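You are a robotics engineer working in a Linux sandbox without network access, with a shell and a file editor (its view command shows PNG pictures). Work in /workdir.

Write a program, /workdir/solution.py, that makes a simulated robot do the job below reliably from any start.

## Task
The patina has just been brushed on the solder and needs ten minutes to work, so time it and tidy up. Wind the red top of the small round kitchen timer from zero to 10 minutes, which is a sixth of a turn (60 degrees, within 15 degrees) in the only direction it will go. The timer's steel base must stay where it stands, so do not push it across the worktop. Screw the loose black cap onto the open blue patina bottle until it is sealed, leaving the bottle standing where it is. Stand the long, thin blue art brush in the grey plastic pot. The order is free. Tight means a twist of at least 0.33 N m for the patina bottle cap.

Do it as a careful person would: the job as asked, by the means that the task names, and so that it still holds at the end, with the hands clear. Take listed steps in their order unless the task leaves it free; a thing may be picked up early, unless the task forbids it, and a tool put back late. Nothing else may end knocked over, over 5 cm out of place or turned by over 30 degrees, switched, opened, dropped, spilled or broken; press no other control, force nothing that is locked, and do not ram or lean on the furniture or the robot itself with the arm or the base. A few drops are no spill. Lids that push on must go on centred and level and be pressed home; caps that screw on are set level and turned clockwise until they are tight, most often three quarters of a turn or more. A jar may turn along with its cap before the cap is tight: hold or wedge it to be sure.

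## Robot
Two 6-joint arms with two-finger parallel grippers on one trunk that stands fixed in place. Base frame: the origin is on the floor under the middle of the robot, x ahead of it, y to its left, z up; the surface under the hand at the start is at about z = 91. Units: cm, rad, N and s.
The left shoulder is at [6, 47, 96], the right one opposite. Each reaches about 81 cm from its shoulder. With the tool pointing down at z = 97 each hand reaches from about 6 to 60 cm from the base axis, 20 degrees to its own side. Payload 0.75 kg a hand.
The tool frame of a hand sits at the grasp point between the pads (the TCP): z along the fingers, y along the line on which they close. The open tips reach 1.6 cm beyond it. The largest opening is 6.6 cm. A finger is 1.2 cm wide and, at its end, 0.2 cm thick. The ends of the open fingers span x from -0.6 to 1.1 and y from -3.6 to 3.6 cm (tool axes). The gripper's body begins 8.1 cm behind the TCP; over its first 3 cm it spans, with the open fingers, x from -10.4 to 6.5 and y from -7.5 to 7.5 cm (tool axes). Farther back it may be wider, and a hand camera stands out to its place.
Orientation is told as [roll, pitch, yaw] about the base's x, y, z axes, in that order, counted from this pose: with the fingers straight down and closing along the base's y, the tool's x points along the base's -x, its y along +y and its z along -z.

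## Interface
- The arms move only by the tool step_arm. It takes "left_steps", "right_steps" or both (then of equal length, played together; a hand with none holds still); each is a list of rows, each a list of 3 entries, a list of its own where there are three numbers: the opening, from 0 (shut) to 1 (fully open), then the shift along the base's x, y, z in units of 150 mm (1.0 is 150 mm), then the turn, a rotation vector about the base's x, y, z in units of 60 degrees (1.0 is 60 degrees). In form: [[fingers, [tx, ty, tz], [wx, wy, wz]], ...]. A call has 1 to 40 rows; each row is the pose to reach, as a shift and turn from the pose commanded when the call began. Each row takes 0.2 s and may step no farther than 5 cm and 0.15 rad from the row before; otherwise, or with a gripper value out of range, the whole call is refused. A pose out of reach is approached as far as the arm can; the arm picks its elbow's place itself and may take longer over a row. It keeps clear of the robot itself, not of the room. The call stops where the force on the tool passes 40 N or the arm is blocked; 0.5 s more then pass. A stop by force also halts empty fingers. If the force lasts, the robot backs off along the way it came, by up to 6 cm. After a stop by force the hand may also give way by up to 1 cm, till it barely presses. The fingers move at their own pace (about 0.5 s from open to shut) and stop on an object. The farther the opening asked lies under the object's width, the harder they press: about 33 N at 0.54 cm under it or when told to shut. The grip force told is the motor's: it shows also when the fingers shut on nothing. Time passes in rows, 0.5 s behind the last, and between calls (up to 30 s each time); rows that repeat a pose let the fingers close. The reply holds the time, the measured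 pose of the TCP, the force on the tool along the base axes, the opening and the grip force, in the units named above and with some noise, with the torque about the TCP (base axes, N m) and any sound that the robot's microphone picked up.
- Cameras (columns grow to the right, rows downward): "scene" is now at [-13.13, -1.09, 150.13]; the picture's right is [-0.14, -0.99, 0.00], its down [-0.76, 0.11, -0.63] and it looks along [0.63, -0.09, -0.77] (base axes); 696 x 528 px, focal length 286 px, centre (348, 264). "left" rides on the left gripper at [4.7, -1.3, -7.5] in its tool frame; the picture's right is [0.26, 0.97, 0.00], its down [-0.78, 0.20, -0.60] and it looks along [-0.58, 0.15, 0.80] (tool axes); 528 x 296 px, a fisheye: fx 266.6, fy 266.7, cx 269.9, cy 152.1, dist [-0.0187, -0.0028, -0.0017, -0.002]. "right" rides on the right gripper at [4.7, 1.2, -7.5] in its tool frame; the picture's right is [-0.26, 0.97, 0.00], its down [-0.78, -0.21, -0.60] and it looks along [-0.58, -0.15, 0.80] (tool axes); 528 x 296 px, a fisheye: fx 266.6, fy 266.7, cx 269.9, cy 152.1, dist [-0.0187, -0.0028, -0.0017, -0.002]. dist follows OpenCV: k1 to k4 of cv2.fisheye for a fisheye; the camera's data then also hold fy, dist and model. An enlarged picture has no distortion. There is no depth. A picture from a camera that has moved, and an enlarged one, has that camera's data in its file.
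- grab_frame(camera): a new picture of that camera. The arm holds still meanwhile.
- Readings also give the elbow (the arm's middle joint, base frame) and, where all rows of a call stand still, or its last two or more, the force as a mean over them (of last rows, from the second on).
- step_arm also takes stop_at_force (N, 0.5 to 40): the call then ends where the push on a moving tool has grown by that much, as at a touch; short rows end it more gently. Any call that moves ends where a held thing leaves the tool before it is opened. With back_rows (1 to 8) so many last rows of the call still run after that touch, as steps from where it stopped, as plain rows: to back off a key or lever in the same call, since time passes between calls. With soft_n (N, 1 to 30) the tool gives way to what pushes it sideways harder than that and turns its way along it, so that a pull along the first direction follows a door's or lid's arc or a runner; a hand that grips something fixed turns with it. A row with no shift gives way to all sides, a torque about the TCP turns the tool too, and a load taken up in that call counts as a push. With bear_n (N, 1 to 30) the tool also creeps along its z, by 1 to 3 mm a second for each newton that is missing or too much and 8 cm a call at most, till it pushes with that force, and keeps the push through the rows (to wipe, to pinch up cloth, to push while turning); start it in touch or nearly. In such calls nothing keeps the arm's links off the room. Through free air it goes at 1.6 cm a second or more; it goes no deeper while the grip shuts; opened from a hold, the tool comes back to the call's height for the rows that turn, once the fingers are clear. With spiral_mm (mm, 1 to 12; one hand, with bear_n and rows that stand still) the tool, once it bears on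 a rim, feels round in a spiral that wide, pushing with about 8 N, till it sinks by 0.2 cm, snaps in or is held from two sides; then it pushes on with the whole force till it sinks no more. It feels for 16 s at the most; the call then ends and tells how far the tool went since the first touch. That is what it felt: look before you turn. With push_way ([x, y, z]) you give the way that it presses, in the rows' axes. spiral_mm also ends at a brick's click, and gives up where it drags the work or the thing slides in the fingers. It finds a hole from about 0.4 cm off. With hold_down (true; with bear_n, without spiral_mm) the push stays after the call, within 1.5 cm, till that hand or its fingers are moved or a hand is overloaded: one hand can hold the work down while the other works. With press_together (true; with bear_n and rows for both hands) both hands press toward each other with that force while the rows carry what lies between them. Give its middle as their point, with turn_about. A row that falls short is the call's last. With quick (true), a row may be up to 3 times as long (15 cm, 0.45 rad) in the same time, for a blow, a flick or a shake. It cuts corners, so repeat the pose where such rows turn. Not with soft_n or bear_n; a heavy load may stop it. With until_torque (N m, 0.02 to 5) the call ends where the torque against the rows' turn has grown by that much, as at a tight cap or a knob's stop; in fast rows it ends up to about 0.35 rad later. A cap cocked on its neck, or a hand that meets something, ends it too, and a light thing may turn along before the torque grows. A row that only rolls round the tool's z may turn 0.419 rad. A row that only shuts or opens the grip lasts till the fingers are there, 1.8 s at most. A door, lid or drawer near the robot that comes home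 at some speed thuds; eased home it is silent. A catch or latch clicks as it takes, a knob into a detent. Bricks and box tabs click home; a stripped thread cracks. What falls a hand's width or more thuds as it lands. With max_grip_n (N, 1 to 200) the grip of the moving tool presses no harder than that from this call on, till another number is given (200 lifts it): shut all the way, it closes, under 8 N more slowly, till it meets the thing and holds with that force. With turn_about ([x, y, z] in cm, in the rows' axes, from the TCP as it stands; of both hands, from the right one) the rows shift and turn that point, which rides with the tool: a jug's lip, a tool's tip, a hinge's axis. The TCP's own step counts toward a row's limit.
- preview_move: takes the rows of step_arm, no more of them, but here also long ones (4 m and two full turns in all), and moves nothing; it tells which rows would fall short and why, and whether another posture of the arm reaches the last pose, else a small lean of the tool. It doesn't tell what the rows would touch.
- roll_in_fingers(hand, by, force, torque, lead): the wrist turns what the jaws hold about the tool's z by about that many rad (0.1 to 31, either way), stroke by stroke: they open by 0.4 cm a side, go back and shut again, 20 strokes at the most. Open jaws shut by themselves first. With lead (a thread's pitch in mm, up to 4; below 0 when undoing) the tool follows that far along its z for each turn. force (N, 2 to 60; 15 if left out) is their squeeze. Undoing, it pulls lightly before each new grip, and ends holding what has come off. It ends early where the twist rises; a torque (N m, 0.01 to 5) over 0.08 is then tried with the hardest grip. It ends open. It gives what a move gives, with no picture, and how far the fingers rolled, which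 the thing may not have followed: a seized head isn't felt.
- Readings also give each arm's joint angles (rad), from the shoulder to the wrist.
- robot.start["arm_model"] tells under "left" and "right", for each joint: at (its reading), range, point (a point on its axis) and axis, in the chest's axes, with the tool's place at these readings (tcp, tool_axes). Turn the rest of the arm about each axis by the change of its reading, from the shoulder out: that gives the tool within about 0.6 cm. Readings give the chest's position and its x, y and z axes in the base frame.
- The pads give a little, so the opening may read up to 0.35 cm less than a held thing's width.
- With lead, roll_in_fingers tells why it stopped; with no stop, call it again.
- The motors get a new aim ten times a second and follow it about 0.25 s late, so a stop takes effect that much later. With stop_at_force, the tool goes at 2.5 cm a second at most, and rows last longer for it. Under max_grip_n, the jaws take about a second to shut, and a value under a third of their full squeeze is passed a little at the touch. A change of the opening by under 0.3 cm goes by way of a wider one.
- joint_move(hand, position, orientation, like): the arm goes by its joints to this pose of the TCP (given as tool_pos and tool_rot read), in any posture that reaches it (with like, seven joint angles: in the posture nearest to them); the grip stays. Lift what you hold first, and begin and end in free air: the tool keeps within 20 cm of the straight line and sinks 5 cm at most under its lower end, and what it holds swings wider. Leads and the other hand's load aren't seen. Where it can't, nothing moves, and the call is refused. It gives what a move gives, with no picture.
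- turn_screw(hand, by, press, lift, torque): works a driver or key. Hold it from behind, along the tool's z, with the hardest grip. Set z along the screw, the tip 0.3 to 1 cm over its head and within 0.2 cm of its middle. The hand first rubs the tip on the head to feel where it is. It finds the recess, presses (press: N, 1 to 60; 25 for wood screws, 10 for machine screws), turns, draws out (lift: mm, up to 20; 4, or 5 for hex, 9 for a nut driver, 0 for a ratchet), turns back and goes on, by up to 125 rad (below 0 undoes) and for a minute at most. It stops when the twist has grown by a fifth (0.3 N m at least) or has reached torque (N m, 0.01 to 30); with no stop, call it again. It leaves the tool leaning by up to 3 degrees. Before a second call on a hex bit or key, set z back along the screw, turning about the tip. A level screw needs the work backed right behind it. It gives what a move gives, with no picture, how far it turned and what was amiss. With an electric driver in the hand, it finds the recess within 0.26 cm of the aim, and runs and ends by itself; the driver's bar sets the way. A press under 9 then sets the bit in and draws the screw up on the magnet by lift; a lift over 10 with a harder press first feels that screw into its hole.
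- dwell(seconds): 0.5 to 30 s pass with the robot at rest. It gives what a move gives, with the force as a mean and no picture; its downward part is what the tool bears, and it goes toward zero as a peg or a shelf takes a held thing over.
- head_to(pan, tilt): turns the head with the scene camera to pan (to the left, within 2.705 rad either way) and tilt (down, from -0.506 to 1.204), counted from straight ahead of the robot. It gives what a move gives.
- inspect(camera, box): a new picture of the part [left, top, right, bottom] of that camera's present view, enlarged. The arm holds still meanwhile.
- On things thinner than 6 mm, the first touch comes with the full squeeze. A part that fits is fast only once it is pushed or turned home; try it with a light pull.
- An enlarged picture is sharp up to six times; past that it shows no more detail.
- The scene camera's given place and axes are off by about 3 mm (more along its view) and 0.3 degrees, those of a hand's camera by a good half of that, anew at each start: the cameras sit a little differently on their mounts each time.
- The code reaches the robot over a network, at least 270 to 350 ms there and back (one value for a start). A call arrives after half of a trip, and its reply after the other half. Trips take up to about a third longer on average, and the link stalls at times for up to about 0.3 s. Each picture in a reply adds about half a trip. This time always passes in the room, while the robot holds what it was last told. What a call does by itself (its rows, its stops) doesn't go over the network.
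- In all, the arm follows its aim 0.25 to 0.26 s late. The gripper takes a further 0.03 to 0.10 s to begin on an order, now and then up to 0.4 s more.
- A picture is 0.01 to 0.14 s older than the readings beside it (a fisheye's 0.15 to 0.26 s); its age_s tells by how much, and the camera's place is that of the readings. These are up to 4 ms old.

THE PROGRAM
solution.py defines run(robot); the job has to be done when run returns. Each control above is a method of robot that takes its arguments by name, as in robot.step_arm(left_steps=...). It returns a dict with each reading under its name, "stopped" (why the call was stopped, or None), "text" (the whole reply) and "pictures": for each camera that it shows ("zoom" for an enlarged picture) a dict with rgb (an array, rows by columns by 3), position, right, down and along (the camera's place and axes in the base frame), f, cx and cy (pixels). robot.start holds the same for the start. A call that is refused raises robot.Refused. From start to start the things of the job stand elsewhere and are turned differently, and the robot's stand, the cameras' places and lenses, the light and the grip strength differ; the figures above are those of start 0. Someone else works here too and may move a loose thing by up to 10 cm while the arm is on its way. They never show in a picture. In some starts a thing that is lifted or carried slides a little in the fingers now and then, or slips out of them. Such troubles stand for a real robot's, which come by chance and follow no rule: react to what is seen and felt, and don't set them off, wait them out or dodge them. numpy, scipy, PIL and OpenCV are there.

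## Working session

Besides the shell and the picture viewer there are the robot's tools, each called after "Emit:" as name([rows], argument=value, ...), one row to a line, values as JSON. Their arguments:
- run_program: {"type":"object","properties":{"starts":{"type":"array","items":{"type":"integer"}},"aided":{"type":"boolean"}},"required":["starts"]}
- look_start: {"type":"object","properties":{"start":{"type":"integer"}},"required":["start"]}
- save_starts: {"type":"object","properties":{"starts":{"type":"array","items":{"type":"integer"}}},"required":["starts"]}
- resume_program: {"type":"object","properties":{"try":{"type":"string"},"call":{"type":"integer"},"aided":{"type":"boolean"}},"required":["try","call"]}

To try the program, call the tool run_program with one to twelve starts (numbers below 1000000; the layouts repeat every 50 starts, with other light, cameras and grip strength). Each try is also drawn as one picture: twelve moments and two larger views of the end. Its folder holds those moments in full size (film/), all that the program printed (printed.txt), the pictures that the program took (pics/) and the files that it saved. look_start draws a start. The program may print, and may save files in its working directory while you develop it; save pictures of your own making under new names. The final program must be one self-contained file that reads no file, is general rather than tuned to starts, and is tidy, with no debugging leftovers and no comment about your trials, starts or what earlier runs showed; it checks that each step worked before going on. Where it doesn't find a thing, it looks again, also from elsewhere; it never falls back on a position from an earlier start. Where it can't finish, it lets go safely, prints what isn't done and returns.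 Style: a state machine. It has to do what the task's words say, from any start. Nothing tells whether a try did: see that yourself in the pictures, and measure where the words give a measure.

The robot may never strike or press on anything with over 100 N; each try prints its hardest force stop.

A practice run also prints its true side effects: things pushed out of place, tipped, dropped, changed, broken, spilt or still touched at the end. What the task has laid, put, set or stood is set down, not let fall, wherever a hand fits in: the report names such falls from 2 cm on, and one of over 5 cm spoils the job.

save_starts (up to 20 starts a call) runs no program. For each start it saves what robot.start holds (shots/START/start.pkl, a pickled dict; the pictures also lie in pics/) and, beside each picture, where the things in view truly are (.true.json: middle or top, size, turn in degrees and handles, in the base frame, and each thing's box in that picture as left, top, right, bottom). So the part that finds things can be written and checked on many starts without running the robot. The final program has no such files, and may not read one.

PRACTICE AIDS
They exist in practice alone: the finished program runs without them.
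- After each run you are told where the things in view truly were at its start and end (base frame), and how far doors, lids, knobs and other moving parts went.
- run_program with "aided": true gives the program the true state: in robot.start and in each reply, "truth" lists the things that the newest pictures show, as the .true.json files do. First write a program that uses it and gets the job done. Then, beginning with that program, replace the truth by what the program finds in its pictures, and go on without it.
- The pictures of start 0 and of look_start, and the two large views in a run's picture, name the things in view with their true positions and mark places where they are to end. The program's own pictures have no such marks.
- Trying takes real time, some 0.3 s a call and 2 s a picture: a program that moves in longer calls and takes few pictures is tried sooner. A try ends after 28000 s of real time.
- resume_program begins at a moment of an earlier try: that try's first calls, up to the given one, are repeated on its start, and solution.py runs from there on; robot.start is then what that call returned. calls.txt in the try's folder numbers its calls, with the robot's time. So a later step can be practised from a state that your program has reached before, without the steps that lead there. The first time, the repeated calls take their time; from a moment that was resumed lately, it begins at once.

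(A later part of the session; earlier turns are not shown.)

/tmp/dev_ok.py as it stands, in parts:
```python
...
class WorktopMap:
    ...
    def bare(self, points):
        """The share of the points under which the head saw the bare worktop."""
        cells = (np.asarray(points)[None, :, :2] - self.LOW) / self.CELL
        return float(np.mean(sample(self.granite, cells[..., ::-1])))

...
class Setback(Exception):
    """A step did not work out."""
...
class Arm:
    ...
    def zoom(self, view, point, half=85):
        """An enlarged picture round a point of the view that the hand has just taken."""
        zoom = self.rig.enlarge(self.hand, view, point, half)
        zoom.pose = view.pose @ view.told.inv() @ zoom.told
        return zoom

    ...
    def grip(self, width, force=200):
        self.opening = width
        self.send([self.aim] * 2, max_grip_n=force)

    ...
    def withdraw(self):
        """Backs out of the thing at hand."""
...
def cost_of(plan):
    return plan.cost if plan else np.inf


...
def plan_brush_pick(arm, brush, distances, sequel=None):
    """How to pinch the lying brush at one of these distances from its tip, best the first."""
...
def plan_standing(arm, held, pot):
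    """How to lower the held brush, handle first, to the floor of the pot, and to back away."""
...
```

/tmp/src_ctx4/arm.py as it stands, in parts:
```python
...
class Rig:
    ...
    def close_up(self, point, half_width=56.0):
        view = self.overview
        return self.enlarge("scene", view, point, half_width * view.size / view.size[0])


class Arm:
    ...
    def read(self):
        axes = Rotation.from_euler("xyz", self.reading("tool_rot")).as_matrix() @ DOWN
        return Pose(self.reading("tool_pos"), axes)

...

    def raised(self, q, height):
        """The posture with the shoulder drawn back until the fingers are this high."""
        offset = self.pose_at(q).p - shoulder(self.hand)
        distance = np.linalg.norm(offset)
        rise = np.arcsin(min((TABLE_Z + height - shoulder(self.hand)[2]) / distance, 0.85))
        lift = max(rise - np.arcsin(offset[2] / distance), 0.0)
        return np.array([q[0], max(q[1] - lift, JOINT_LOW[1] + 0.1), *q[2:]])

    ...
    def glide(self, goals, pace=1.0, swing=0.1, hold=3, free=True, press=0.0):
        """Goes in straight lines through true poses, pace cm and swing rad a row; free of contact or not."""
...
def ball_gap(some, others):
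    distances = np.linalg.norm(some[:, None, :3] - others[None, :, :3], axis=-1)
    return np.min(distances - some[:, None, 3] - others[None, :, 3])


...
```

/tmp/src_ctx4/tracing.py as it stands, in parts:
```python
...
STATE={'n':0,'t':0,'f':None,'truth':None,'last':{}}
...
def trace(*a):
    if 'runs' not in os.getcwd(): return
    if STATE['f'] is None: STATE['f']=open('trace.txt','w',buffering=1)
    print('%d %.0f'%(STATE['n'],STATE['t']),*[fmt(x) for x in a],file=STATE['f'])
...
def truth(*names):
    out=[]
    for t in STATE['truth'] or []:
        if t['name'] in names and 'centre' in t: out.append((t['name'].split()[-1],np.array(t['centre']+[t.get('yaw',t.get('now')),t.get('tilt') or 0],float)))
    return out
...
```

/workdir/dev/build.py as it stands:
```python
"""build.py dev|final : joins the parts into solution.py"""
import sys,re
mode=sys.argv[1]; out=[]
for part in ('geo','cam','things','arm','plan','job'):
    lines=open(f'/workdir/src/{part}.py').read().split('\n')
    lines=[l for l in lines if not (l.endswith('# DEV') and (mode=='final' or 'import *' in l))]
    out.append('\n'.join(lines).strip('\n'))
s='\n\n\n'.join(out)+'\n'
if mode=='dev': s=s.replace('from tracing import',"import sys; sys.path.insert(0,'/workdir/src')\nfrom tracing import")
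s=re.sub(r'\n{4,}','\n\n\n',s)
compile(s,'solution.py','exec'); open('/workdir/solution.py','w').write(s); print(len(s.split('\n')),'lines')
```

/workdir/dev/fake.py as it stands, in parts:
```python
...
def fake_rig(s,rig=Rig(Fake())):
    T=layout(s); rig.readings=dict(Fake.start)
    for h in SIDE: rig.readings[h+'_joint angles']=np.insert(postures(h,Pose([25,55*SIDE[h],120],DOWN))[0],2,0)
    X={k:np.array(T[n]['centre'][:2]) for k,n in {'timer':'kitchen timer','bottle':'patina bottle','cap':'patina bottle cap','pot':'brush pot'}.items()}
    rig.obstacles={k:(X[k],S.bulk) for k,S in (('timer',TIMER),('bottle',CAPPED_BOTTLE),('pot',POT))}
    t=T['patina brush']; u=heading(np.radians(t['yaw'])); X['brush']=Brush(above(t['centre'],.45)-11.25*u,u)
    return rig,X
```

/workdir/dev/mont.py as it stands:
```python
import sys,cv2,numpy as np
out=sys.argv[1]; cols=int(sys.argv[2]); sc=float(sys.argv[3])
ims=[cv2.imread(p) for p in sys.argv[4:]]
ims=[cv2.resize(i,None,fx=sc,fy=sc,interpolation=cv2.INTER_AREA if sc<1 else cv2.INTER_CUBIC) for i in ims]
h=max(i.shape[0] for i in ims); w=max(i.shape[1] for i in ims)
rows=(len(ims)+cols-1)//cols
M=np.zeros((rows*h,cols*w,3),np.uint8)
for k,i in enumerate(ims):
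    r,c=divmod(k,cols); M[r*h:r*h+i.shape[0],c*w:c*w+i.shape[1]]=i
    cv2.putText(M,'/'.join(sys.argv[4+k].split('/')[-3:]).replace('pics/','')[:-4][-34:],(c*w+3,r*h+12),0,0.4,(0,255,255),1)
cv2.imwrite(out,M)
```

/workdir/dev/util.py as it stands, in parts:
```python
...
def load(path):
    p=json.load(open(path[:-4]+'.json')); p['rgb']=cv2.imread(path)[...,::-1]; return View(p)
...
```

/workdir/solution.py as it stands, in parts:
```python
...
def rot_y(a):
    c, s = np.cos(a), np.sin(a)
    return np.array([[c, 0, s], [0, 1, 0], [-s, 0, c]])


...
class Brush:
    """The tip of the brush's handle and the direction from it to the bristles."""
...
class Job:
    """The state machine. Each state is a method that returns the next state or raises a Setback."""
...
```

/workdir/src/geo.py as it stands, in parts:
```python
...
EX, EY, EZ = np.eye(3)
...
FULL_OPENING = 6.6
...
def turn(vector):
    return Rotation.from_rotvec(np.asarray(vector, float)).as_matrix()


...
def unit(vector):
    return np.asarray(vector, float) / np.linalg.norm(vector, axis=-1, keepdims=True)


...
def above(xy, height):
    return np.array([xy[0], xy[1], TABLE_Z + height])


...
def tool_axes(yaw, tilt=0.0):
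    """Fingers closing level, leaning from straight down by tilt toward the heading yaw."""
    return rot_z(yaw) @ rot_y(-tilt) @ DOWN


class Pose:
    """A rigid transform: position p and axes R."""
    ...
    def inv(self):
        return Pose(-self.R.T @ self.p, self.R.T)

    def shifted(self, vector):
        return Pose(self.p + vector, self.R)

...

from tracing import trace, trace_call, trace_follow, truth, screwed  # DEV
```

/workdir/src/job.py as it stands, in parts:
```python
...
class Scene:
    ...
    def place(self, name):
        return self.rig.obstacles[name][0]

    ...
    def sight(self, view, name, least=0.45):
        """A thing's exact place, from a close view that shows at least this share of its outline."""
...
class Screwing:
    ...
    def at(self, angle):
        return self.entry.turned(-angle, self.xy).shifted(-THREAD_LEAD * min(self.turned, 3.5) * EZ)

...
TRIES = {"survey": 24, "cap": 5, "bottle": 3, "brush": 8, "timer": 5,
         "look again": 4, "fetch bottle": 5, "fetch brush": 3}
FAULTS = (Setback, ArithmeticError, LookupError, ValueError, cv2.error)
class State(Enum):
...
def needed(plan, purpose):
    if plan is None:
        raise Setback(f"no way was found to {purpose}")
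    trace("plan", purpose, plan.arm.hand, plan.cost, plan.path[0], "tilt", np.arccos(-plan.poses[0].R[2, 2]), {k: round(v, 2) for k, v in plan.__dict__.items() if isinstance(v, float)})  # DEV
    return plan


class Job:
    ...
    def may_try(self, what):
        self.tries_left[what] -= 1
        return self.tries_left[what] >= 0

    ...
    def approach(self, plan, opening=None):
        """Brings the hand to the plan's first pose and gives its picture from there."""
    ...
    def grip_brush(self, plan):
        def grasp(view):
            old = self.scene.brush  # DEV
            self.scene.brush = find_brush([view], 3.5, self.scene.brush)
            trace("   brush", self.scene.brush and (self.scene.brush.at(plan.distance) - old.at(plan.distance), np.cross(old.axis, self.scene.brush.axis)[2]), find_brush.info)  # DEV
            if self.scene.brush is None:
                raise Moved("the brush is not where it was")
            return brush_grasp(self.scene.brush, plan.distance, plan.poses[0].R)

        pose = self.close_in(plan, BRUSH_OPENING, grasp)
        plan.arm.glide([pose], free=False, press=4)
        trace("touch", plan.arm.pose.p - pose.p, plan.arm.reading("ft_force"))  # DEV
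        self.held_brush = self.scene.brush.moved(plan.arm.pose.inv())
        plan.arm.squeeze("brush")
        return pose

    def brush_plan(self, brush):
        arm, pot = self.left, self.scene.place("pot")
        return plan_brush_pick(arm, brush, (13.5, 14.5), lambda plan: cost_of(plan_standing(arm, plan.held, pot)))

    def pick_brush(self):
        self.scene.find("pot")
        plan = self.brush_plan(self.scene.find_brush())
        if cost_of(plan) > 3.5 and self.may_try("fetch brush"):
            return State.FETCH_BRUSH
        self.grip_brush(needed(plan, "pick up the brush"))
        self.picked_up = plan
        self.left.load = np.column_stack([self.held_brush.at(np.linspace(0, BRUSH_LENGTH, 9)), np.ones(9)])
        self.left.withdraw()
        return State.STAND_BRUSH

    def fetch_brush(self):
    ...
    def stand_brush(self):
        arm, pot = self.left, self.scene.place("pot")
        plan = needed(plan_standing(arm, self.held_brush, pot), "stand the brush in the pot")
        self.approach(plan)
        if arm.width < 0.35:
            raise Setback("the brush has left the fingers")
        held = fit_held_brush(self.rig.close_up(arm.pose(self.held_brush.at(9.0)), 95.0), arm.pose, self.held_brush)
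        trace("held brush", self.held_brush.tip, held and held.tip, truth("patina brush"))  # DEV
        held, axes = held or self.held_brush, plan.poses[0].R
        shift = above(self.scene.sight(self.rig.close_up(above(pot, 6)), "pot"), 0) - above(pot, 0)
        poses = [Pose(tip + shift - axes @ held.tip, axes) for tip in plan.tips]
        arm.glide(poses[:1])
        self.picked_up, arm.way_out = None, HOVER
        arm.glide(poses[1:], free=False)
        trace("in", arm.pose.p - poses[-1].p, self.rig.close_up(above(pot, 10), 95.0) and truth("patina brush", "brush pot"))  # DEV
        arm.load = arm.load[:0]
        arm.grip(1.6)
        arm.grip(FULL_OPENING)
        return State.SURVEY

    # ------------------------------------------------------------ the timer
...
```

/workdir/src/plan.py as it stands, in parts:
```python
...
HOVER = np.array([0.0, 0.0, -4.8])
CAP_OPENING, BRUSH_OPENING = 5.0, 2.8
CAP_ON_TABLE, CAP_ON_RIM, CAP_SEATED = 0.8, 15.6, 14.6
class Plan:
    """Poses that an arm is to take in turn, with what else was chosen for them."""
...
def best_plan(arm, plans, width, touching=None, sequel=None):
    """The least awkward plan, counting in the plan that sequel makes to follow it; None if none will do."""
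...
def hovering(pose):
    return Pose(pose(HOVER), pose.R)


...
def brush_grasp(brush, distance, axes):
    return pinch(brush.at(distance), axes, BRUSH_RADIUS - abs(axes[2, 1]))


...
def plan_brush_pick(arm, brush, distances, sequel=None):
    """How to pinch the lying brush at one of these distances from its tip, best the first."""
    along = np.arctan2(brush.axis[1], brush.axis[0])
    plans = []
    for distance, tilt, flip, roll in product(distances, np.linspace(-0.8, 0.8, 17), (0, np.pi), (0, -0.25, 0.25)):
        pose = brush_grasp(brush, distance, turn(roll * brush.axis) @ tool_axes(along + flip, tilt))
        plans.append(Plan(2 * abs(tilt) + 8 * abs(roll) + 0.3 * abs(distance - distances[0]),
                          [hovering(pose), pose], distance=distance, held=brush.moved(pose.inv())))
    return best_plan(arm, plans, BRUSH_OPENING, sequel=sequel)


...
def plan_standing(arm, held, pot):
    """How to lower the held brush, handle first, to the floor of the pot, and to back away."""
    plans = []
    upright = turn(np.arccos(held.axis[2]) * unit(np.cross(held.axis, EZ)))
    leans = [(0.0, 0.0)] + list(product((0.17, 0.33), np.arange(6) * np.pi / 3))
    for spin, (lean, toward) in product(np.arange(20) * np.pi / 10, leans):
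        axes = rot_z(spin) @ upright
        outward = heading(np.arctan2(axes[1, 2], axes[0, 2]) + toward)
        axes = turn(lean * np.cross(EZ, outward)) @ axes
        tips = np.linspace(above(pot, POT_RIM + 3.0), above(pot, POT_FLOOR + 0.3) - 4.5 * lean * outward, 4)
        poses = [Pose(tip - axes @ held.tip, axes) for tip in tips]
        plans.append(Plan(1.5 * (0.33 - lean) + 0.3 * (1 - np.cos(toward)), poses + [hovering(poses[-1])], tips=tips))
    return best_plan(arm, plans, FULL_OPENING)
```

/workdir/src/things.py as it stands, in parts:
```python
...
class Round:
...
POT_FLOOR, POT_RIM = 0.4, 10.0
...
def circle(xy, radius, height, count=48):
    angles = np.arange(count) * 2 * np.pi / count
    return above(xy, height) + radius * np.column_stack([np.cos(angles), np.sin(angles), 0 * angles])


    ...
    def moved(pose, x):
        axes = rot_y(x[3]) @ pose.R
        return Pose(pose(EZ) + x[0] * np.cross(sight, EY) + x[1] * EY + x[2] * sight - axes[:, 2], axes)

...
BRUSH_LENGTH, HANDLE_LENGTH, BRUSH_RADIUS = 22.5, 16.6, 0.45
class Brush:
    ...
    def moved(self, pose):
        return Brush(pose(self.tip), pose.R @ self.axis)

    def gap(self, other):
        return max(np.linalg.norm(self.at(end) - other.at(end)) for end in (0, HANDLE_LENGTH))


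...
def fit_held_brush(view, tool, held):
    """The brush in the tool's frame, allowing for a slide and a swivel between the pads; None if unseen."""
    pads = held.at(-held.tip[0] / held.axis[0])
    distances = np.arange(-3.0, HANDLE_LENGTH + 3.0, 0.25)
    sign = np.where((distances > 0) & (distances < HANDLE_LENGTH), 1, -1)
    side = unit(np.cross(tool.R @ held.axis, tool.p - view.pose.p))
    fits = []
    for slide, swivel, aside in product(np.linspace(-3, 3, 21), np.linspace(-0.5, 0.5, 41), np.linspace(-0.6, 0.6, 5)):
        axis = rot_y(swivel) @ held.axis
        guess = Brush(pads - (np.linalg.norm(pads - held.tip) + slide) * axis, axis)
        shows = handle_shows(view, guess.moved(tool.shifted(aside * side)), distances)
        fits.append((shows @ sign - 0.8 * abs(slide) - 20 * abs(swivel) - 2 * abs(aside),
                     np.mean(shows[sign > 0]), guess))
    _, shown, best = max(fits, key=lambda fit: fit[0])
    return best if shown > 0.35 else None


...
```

```bash
cd /workdir && ls runs/038_start313/pics | grep png | tail -4; python3 - <<'E'
import cv2,glob,numpy as np
z=cv2.imread(sorted(glob.glob('runs/038_start313/pics/*zoom.png'))[-1]); l=cv2.imread(sorted(glob.glob('runs/038_start313/pics/*left.png'))[-1])
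z=cv2.resize(z,None,fx=.8,fy=.8,interpolation=cv2.INTER_AREA)
o=np.zeros((z.shape[0],z.shape[1]+528,3),np.uint8); o[:,:z.shape[1]]=z; o[:296,z.shape[1]:]=l; cv2.imwrite('/tmp/m.png',o)
E
grep -h "held brush" runs/03[1346]_*/trace.txt runs/02[6-9]*/trace.txt | sed 's/.*held brush //; s/ ((brush.* \([0-9]*\)\]))/ t\1/' | python3 -c "
import sys,re,numpy as np
o=[]
for l in sys.stdin:
    v=[np.array(x.split(),float) for x in re.findall(r'\[([^]]*)\]',l)]
    o.append('None' if 'None' in l else '%.1f'%np.linalg.norm(v[1]-v[0]))
print(' '.join(sorted(o)))"
```

```text
230_left.png
231_scene.png
233_zoom.png
234_left.png
0.0 0.3 0.3 0.3 0.3 0.3 0.3 0.4 0.4 0.4 0.5 0.5 0.5 0.5 0.5 0.5 0.6 0.6 0.6 0.6 0.7 0.7 0.7 0.7 0.7 0.8 0.9 1.0 1.0 1.0 1.2 1.2 1.2 1.3 1.5 1.8 2.3 3.7 4.0 4.7 6.1 None None None None
```

View /tmp/m.png

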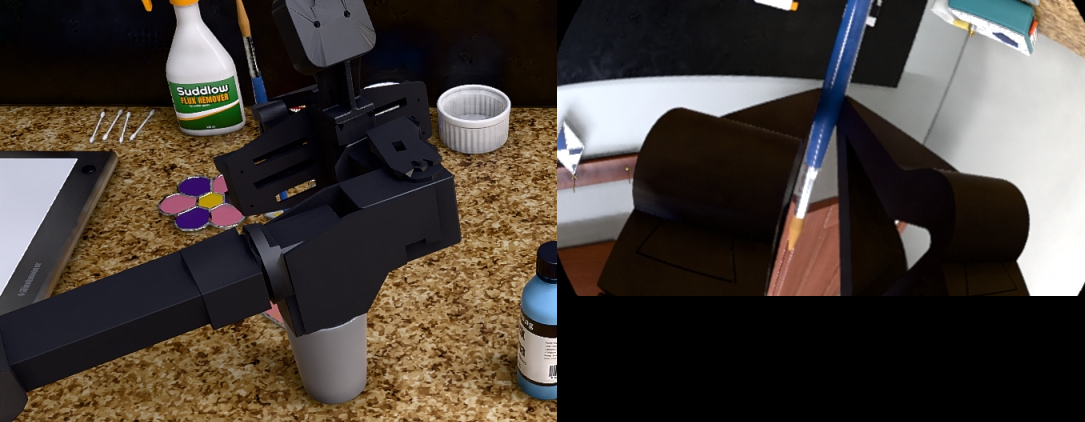

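```bash
cd /workdir && P=runs/035_start320/pics; python3 dev/mont.py /tmp/m.png 2 1.0 $P/234_left.png $P/237_left.png; sed -n 232,250p runs/035_start320/calls.txt | awk '{printf "%s:%s:%s ",$1,$2,$4}'; echo; sed -n '/STATE PICK_BRUSH/,/STATE STAND/p' runs/036_start320/trace.txt | grep "MOVED\|plan\|closed\|touch" | cut -c1-170; grep -h "MOVED patina brush" runs/0[23]*/trace.txt | grep "91.5\] \[.* 9[1-4]" | cut -d' ' -f6- | sort | uniq | cut -c1-80
```

```text
232:338.7:grab_frame 233:341.3:step_arm 234:343.1:step_arm 235:343.4:grab_frame 236:346.3:step_arm 237:348.1:step_arm 238:349.9:step_arm 239:351.7:step_arm 240:353.6:step_arm 241:355.6:step_arm 242:357.8:step_arm 243:359.5:joint_move 244:361.2:joint_move 245:361.5:grab_frame 246:361.9:inspect 247:362.4:inspect 248:362.8:inspect 249:363.2:inspect 250:363.7:inspect 
185 257 plan pick up the brush left 1.55 [0.33 0.76 0.72 -0.08 1.39 0.28] tilt 0.30 {cost:1.55 distance:13.50}
196 286 closed in [-0.01 0.12 0.06]
197 288 touch [-0.03 0.13 0.07] [6.8 -1.1 4.9]
[55.9 39.7 91.5] [53.9 40 91.5] -1.00 0.00 0
[63 38.5 91.5] [55.9 39.7 91.5] -2.00 -1.00 0
[63 38.5 91.5] [56.7 40.4 91.5] -2.00 0.00 0
[63 43.5 91.5] [54 45.2 91.5] -2.00 0.00 0
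[68 33.5 91.5] [75.7 33.9 91.5] -2.00 -1.00 0
```

View /tmp/m.png

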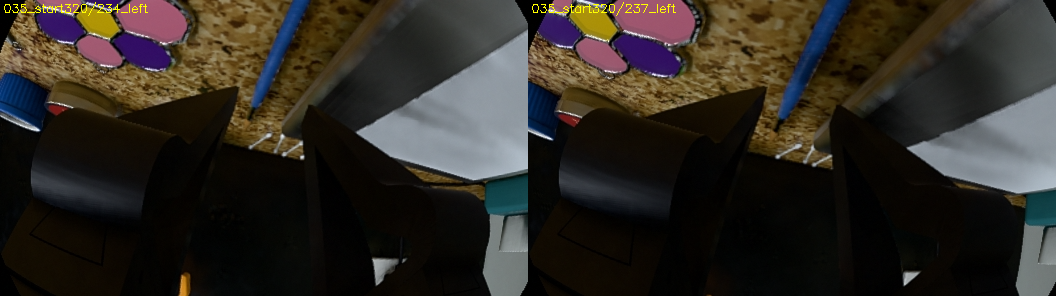

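```bash
cd /workdir && python3 - <<'E'
def sub(f,a,b):
    s=open(f).read(); assert s.count(a)==1,(f,a,s.count(a)); open(f,'w').write(s.replace(a,b))
j='src/job.py'; p='src/plan.py'; a='src/arm.py'
sub(p,'CAP_OPENING, BRUSH_OPENING = 5.0, 2.8','CAP_OPENING, BRUSH_OPENING = 5.0, 2.0')
sub(p,'''    """How to pinch the lying brush at one of these distances from its tip, best the first."""
    along = np.arctan2(brush.axis[1], brush.axis[0])
    plans = []
    for distance, tilt, flip, roll in product(distances, np.linspace(-0.8, 0.8, 17), (0, np.pi), (0, -0.25, 0.25)):
        pose = brush_grasp(brush, distance, turn(roll * brush.axis) @ tool_axes(along + flip, tilt))
        plans.append(Plan(2 * abs(tilt) + 8 * abs(roll) + 0.3 * abs(distance - distances[0]),
                          [hovering(pose), pose], distance=distance, held=brush.moved(pose.inv())))
''','''    """How to pinch the lying brush at one of these distances from its tip, leaning away from what lies beside it."""
    along, left = np.arctan2(brush.axis[1], brush.axis[0]), np.cross(EZ, brush.axis)
    plans = []
    for distance in distances:
        beside = [[brush.at(distance + on) + side * off * left for on, off in product((-3, -1, 1), (2, 3, 3.5, 4))]
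                  for side in (-1, 1)]
        away = 0.25 * (arm.rig.worktop.bare(beside[0]) - arm.rig.worktop.bare(beside[1]))
        for tilt, flip, roll in product(np.linspace(-0.8, 0.8, 17), (0, np.pi), (0, -0.12, 0.12, -0.25, 0.25)):
            pose = brush_grasp(brush, distance, turn(roll * brush.axis) @ tool_axes(along + flip, tilt))
            plans.append(Plan(2 * abs(tilt) + 8 * abs(roll - away) + 0.3 * abs(distance - distances[0]),
                              [hovering(pose), pose], distance=distance, held=brush.moved(pose.inv())))
            plans[-1].roll, plans[-1].away = float(roll), float(away)  # DEV
''')
sub(p,'''    """How to lower the held brush, handle first, to the floor of the pot, and to back away."""
    plans = []
''','''    """How to lower the held brush, handle first and in the head's sight, to the pot's floor, and to back away."""
    def unseen(plan):
        handle = held.moved(plan.poses[0]).at(np.linspace(-2, 9, 12))
        return 6 * arm.hides(plan.path[0], np.vstack([handle, circle(pot, 3.0, POT_RIM, 6)]))

    plans = []
    from_head = unit((above(pot, 0) - arm.rig.overview.pose.p) * (1, 1, 0))
''')
sub(p,'''        plans.append(Plan(1.5 * (0.33 - lean) + 0.3 * (1 - np.cos(toward)), poses + [hovering(poses[-1])], tips=tips))
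    return best_plan(arm, plans, FULL_OPENING)''','''        cost = 1.5 * (0.33 - lean) + 0.3 * (1 - np.cos(toward)) + (axes[:, 2] @ from_head) ** 2
        plans.append(Plan(cost, poses + [hovering(poses[-1])], tips=tips))
    return best_plan(arm, plans, FULL_OPENING, sequel=unseen)''')
sub(a,'''    def raised(self, q, height):''','''    def hides(self, q, points):
        """The share of the points that the arm, with its fingers shut, would hide from the head."""
        balls, head = np.vstack(self.balls(q, 0.0)), self.rig.overview.pose.p
        lines = [np.column_stack([np.linspace(point, head, 60), np.zeros(60)]) for point in points]
        return np.mean([ball_gap(line, balls) < 0 for line in lines])

    def raised(self, q, height):''')
sub(j,'''        held = fit_held_brush(self.rig.close_up(arm.pose(self.held_brush.at(9.0)), 95.0), arm.pose, self.held_brush)
        trace("held brush", self.held_brush.tip, held and held.tip, truth("patina brush"))  # DEV
        held, axes = held or self.held_brush, plan.poses[0].R
        shift = above(self.scene.sight(self.rig.close_up(above(pot, 6)), "pot"), 0) - above(pot, 0)
        poses = [Pose(tip + shift - axes @ held.tip, axes) for tip in plan.tips]
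        arm.glide(poses[:1])
        self.picked_up, arm.way_out = None, HOVER
        arm.glide(poses[1:], free=False)
        trace("in", arm.pose.p - poses[-1].p,''','''        shift = above(self.scene.sight(self.rig.close_up(above(pot, 6)), "pot"), 0) - above(pot, 0)
        axes, start = plan.poses[0].R, arm.pose
        for tips in (plan.tips[:2], plan.tips[2:]):
            held = self.measure_brush()
            if held.gap(self.held_brush) > 1.6:
                self.held_brush = held
                arm.glide([arm.pose.shifted((start.p - arm.pose.p) * EZ)], free=False)
                raise Slid("the brush has slid in the fingers")
            arm.glide([Pose(tip + shift - axes @ held.tip, axes) for tip in tips], hold=1, free=False)
        self.picked_up, arm.way_out = None, HOVER
        trace("in",''')
E
sed -n '/def stand_brush/,/the timer$/p' src/job.py
```

```text
    def stand_brush(self):
        arm, pot = self.left, self.scene.place("pot")
        plan = needed(plan_standing(arm, self.held_brush, pot), "stand the brush in the pot")
        self.approach(plan)
        if arm.width < 0.35:
            raise Setback("the brush has left the fingers")
        shift = above(self.scene.sight(self.rig.close_up(above(pot, 6)), "pot"), 0) - above(pot, 0)
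        axes, start = plan.poses[0].R, arm.pose
        for tips in (plan.tips[:2], plan.tips[2:]):
            held = self.measure_brush()
            if held.gap(self.held_brush) > 1.6:
                self.held_brush = held
                arm.glide([arm.pose.shifted((start.p - arm.pose.p) * EZ)], free=False)
                raise Slid("the brush has slid in the fingers")
            arm.glide([Pose(tip + shift - axes @ held.tip, axes) for tip in tips], hold=1, free=False)
        self.picked_up, arm.way_out = None, HOVER
        trace("in", self.rig.close_up(above(pot, 10), 95.0) and truth("patina brush", "brush pot"))  # DEV
        arm.load = arm.load[:0]
        arm.grip(1.6)
        arm.grip(FULL_OPENING)
        return State.SURVEY

    # ------------------------------------------------------------ the timer
```

```bash
cd /workdir && python3 - <<'E'
def sub(f,a,b):
    s=open(f).read(); assert s.count(a)==1,(f,a,s.count(a)); open(f,'w').write(s.replace(a,b))
j='src/job.py'; t='src/things.py'
s=open(j).read(); a=s.index('    def stand_brush'); b=s.index('        arm.load = arm.load[:0]\n        arm.grip(1.6)')
s=s[:a]+'''    def carry_brush(self, held):
        self.held_brush = held
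        self.left.load = np.column_stack([held.at(np.linspace(0, BRUSH_LENGTH, 9)), np.ones(9)])
        return State.STAND_BRUSH

    def stand_brush(self):
        """Brings the brush over the pot, and lowers it once the head sees it sit in the fingers as planned for."""
        arm, pot = self.left, self.scene.place("pot")
        plan = needed(plan_standing(arm, self.held_brush, pot), "stand the brush in the pot")
        self.approach(plan)
        shift = above(self.scene.sight(self.rig.close_up(above(pot, 6)), "pot"), 0) - above(pot, 0)
        held = fit_held_brush(self.rig.close_up(arm.pose(self.held_brush.at(9.0)), 95.0), arm.pose, self.held_brush)
        trace("held brush", self.held_brush.tip, held and held.tip, fit_held_brush.info, held and brush_error(held.moved(arm.pose)))  # DEV
        if held is None or arm.width < 0.35:
            raise Setback("the brush does not show in the fingers")
        if held.gap(self.held_brush) > 1.6 and self.may_try("aim brush anew"):
            return self.carry_brush(held)
        self.picked_up, arm.way_out, axes = None, HOVER, plan.poses[0].R
        arm.glide([Pose(tip + shift - axes @ held.tip, axes) for tip in plan.tips], free=False)
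        trace("in", self.rig.close_up(above(pot, 10), 95.0) and truth("patina brush", "brush pot"))  # DEV
'''+s[b:]
open(j,'w').write(s)
sub(j,'''        self.picked_up = plan
        self.left.load = np.column_stack([self.held_brush.at(np.linspace(0, BRUSH_LENGTH, 9)), np.ones(9)])
        self.left.withdraw()
        return State.STAND_BRUSH
''','''        self.picked_up = plan
        self.note_held_brush(self.held_brush)
        self.left.withdraw()
        return State.STAND_BRUSH
''')
sub(j,'''    def carry_brush(self, held):
        self.held_brush = held
        self.left.load = np.column_stack([held.at(np.linspace(0, BRUSH_LENGTH, 9)), np.ones(9)])
        return State.STAND_BRUSH

''','')
sub(j,'''            return self.carry_brush(held)
''','''            self.note_held_brush(held)
            return State.STAND_BRUSH
''')
sub(j,'''    def brush_plan(self, brush):''','''    def note_held_brush(self, held):
        self.held_brush = held
        self.left.load = np.column_stack([held.at(np.linspace(0, BRUSH_LENGTH, 9)), np.ones(9)])

    def brush_plan(self, brush):''')
sub(j,'''        self.held_brush = self.scene.brush.moved(plan.arm.pose.inv())
''','')
sub(j,'self.note_held_brush(self.held_brush)','self.note_held_brush(self.scene.brush.moved(self.left.pose.inv()))')
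sub(j,'"fetch brush": 3}','"fetch brush": 4, "aim brush anew": 5}')
sub(t,'np.linspace(-3, 3, 21), np.linspace(-0.5, 0.5, 41)','np.linspace(-3, 3, 21), np.linspace(-0.7, 0.7, 57)')
sub(t,'''    return best if shown > 0.35 else None''','''    fit_held_brush.info = shown  # DEV
    return best if shown > 0.35 else None''')
sub('src/geo.py','truth, screwed','truth, screwed, brush_error')
open('src/tracing.py','a').write('''
def brush_error(b):
    for t in STATE['truth'] or []:
        if t['name']=='patina brush':
            y,e=np.radians(t['yaw']),np.radians(t.get('tilt') or 0)
            u=max([np.array([s*np.cos(y)*np.cos(e),s*np.sin(y)*np.cos(e),np.sin(e)]) for s in (1,-1)],key=lambda u:u@b.axis)
            return 'tip err',b.tip-(np.array(t['centre'])-11.25*u),'mid err',b.at(11.25)-t['centre'],t['tilt']
''')
E
cat > dev/t_stand.py <<'E'
from fake import *
import time
ov=load(sorted(glob.glob('/workdir/runs/036_start313/pics/*scene.png'))[1])
for s in range(40):
    try: rig,X=fake_rig(s)
    except Exception as e: continue
    rig.overview=ov; arm=rig.arms['left']; t=time.time()
    p=plan_brush_pick(arm,X['brush'],(13.5,14.5),lambda plan: cost_of(plan_standing(arm,plan.held,X['pot'])))
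    t=time.time()-t
    if not p: print(s,None,round(t,1),end=' | '); continue
    q=plan_standing(arm,p.held,X['pot']); h=p.held.moved(q.poses[0])
    print(s,'%.1f %.1f h%.2f z%.1f l%.0f %.0fs'%(p.cost,q.cost,arm.hides(q.path[0],h.at(np.linspace(0,9,10))),q.poses[0].R[:,2]@unit((above(X['pot'],0)-ov.pose.p)*(1,1,0)),np.degrees(np.arccos(h.axis[2])),t),end=' | ')
E
cd dev && python3 t_stand.py
```

```text
0 3.0 1.9 h0.00 z0.1 l19 8s | 1 0.1 0.1 h0.00 z-0.0 l19 0s | 2 1.0 0.4 h0.00 z-0.1 l19 0s | 3 2.7 0.8 h0.00 z0.1 l19 5s | 4 0.3 0.1 h0.00 z0.1 l19 0s | 5 1.0 0.4 h0.00 z-0.1 l19 0s | 6 1.0 0.4 h0.00 z-0.1 l19 0s | 7 1.0 0.4 h0.00 z-0.1 l19 0s | 8 1.0 0.4 h0.00 z0.1 l19 0s | 9 0.6 0.0 h0.00 z-0.1 l19 0s | 10 1.1 0.5 h0.00 z-0.3 l19 1s | 11 2.7 0.8 h0.00 z0.1 l19 4s | 12 1.6 0.8 h0.00 z-0.1 l19 3s | 13 1.0 0.4 h0.00 z0.1 l19 0s | 14 3.0 1.9 h0.00 z0.1 l19 6s | 15 1.0 0.4 h0.00 z0.1 l19 0s | 16 1.0 0.4 h0.00 z-0.1 l19 0s | 17 0.4 0.0 h0.00 z0.0 l19 0s | 18 1.0 0.4 h0.00 z0.1 l19 0s | 19 1.0 0.4 h0.00 z-0.3 l19 1s | 20 1.6 0.8 h0.00 z0.0 l19 4s | 21 1.6 0.8 h0.00 z0.1 l19 5s | 22 1.0 0.4 h0.00 z-0.0 l19 0s | 23 0.1 0.1 h0.00 z-0.1 l19 0s | 24 1.0 0.4 h0.00 z-0.2 l19 1s | 25 1.0 0.4 h0.00 z-0.0 l19 0s | 26 1.6 0.8 h0.00 z0.1 l19 4s | 27 1.0 0.4 h0.00 z0.1 l19 0s | 28 1.0 0.4 h0.00 z-0.0 l19 1s | 29 1.0 0.4 h0.00 z0.1 l19 0s | 30 1.0 0.4 h0.00 z0.1 l19 0s | 31 1.0 0.4 h0.00 z0.0 l19 0s | 32 2.6 0.8 h0.00 z0.0 l19 4s | 33 1.0 0.4 h0.00 z-0.1 l19 0s | 34 5.9 1.5 h0.00 z-0.1 l19 7s | 35 1.0 0.4 h0.00 z0.1 l19 1s | 36 1.6 0.8 h0.00 z-0.1 l19 4s | 37 1.0 0.4 h0.00 z-0.0 l19 0s | 38 1.0 0.4 h0.00 z0.1 l19 0s | 39 1.0 0.4 h0.00 z-0.0 l19 0s | 
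```

```bash
cd /workdir && cat > dev/brush_tail.py <<'E'

def run(robot):
    job = Job(robot); job.sealed = True; job.wound = 10.0
    job.run()
E
python3 dev/build.py dev && cat dev/brush_tail.py >> solution.py
```

```text
1872 lines
```

Emit:
resume_program(try="035_start320", call=244, aided=true)

```text
start 320: the program crashed; ended at 361 s after 0 calls; force stops 0; side effects: none; picture: runs/039_start320/film.png
truly, at the start (base frame, cm): timer dial middle [47.5, -4.9, 95.8], turned to 0.0 degrees (shut 0.0, open 355.0); patina bottle middle [41.8, -26.4, 98.4], turned -53.0 degrees; patina brush middle [63.0, 28.5, 91.5], turned -2.0 degrees; brush pot top [27.1, 7.7, 91.4], turned 16.0 degrees; kitchen timer middle [47.5, -4.9, 92.7], turned -61.0 degrees; patina bottle cap middle [37.0, -35.0, 91.8], turned -90.0 degrees; brush pot middle [27.1, 7.7, 96.0], turned 16.0 degrees; grinder switch middle [50.9, 64.4, 95.7], turned to -7.0 degrees (shut -7.0, open 7.0); blue glass with a burr middle [58.6, 71.5, 100.1], turned -80.0 degrees; light box middle [64.5, 44.0, 92.1], turned 0.0 degrees; top tool unit drawer middle [46.2, 53.0, 78.5], slid to 0.0 (shut 0.0, open 47.5)
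truly, at the end (base frame, cm): timer dial middle [47.5, -4.9, 95.8], turned to 0.0 degrees (shut 0.0, open 355.0); patina bottle middle [41.3, -26.6, 98.4], turned -62.0 degrees; patina brush middle [72.5, 30.2, 91.5], turned 0.0 degrees; brush pot top [27.1, 7.7, 91.4], turned 16.0 degrees; kitchen timer middle [47.5, -4.9, 92.7], turned -61.0 degrees; patina bottle cap middle [41.3, -26.6, 105.4], turned 27.0 degrees; grinder switch middle [50.9, 64.4, 95.7], turned to -7.0 degrees (shut -7.0, open 7.0); blue glass with a burr middle [58.6, 71.5, 100.1], turned -80.0 degrees
truly, parts that move: timer dial turns from 0 (shut) to 355 (open) degrees: 0 at the start, 0 to 0 on the way, 0 at the end; grinder switch turns from -7 (shut) to 7 (open) degrees: -7 at the start, -7 to -7 on the way, -7 at the end; top tool unit drawer slides from 0 (shut) to 475 (open) mm: 0 at the start, 0 to 0 on the way, 0 at the end; towel unit drawer slides from 0 (shut) to 475 (open) mm: 0 at the start, 0 to 0 on the way, 0 at the end; supply unit drawer slides from 0 (shut) to 475 (open) mm: 0 at the start, 0 to 0 on the way, 0 at the end; spray trigger turns from 0 (shut) to 20 (open) degrees: -0 at the start, -0 to -0 on the way, -0 at the end; diamond bit turns from 0 (shut) to 360 (open) degrees: 0 at the start, 0 to 0 on the way, 0 at the end
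Traceback (most recent call last):
  File "solution.py", line 1874, in run
    job = Job(robot); job.sealed = True; job.wound = 10.0
  File "solution.py", line 1462, in __init__
    self.rig = Rig(robot)
               ~~~^^^^^^^
  File "solution.py", line 695, in __init__
    self.arms = {hand: Arm(self, hand) for hand in SIDE}
                       ~~~^^^^^^^^^^^^
  File "solution.py", line 736, in __init__
    self.fitted_mount = fit_mount(View(rig.robot.start["pictures"][hand]), hand)
                                       ~~~~~~~~~~~~~~~~~~~~~~~~~~~^^^^^^
KeyError: 'left'
```

```bash
cd /workdir && grep "STATE\|SETB\|MOVED\|plan\|closed\|touch\|held\|squeeze\| in " $(ls -d runs/*_start320 | tail -1)/trace.txt | cut -c1-190
```

```text
grep: runs/039_start320/trace.txt: No such file or directory
```

```bash
cd /workdir && sed -i 's/fit_mount(View(rig.robot.start\["pictures"\]\[hand\]), hand)/fit_mount(rig.picture(hand), hand)/' src/arm.py && python3 dev/build.py dev && cat dev/brush_tail.py >> solution.py && sed -i 's/^    job = Job(robot); job.sealed/    robot.step_arm(left_steps=[[1,[0,0,0],[0,0,0]]]*2); job = Job(robot); job.sealed/' solution.py
```

```text
1872 lines
```

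Emit:
resume_program(try="035_start320", call=244, aided=true)

```text
start 320: the program ran to its end; ended at 486 s after 93 calls; force stops 0; side effects: none; picture: runs/040_start320/film.png
truly, at the start (base frame, cm): timer dial middle [47.5, -4.9, 95.8], turned to 0.0 degrees (shut 0.0, open 355.0); patina bottle middle [41.8, -26.4, 98.4], turned -53.0 degrees; patina brush middle [63.0, 28.5, 91.5], turned -2.0 degrees; brush pot top [27.1, 7.7, 91.4], turned 16.0 degrees; kitchen timer middle [47.5, -4.9, 92.7], turned -61.0 degrees; patina bottle cap middle [37.0, -35.0, 91.8], turned -90.0 degrees; brush pot middle [27.1, 7.7, 96.0], turned 16.0 degrees; grinder switch middle [50.9, 64.4, 95.7], turned to -7.0 degrees (shut -7.0, open 7.0); blue glass with a burr middle [58.6, 71.5, 100.1], turned -80.0 degrees; light box middle [64.5, 44.0, 92.1], turned 0.0 degrees; top tool unit drawer middle [46.2, 53.0, 78.5], slid to 0.0 (shut 0.0, open 47.5)
truly, at the end (base frame, cm): timer dial middle [47.5, -4.9, 95.8], turned to 0.0 degrees (shut 0.0, open 355.0); patina bottle middle [41.3, -26.6, 98.4], turned -62.0 degrees; patina brush middle [27.4, 4.7, 101.3], turned -87.0 degrees; kitchen timer middle [47.5, -4.9, 92.7], turned -61.0 degrees; patina bottle cap middle [41.3, -26.6, 105.4], turned 27.0 degrees; grinder switch middle [50.9, 64.4, 95.7], turned to -7.0 degrees (shut -7.0, open 7.0); blue glass with a burr middle [58.6, 71.5, 100.1], turned -80.0 degrees
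truly, parts that move: timer dial turns from 0 (shut) to 355 (open) degrees: 0 at the start, 0 to 0 on the way, 0 at the end; grinder switch turns from -7 (shut) to 7 (open) degrees: -7 at the start, -7 to -7 on the way, -7 at the end; top tool unit drawer slides from 0 (shut) to 475 (open) mm: 0 at the start, 0 to 0 on the way, 0 at the end; diamond bit turns from 0 (shut) to 360 (open) degrees: 0 at the start, 0 to 0 on the way, 0 at the end; spray trigger turns from 0 (shut) to 20 (open) degrees: -0 at the start, -0 to -0 on the way, -0 at the end; light box power button slides from 0 (shut) to 2 (open) mm: -0 at the start, -0 to -0 on the way, -0 at the end; supply unit drawer slides from 0 (shut) to 475 (open) mm: 0 at the start, 0 to 0 on the way, 0 at the end
```

```bash
cd /workdir && grep "SETB\|MOVED\|plan\|closed\|touch\|held\|squeeze\| in " $(ls -d runs/*_start320 | tail -1)/trace.txt | cut -c1-190
```

```text
13 366    in pot 0.07
13 366 plan reach the brush left 1.48 [0.37 0.68 1.03 -0.44 0.85 0.53] tilt 0.71 {cost:1.48 roll:0.12 away:0.12}
26 400 closed in [0.06 -0.02 0.25]
27 401 touch [-0.01 0.03 0.04] [-21.6 8.4 -2]
28 403 squeeze brush 0.75 32.50
44 417    in pot 0.06
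44 417 plan pick up the brush left 0.85 [0.32 0.7 0.8 -0.05 1.46 0.29] tilt 0.20 {cost:0.85 distance:13.50 roll:0.00 away:0.00}
54 439 closed in [0.02 -0.03 0.08]
55 441 touch [-0.04 -0 0.11] [-19.5 6 -4.7]
56 443 squeeze brush 0.82 32.30
57 445 plan stand the brush in the pot left 0.15 [0.81 -0.14 1.94 -1.5 -0.72 1.34] tilt 1.44 {cost:0.15}
71 459 held brush [13.47 0.12 -1.3] [14.35 0.13 -1.47] 0.92 (tip err [-0.29 0.38 -0.25] mid err [-0.41 0.3 -0.28] 73)
73 467 in ((brush [26.9 5.4 102.6 -88 71]) (pot [27.1 7.7 96 16 0]))
89 480    in pot 0.97
```

```bash
cd /workdir && cat >> dev/brush_tail.py <<'E'

import os, re
CASE = int(re.search(r'start(\d+)', os.getcwd()).group(1))
if CASE % 2:
    plain = Job.pick_brush
    def pick_brush(self):
        state = plain(self)
        if state is State.STAND_BRUSH:
            h = self.held_brush; d = -h.tip[0] / h.axis[0]; axis = rot_y(0.4 if CASE % 4 == 1 else -0.4) @ h.axis
            self.note_held_brush(Brush(h.at(d) - d * axis, axis))
        return state
    Job.pick_brush = pick_brush
E
python3 dev/build.py dev && cat dev/brush_tail.py >> solution.py
```

```text
1872 lines
```

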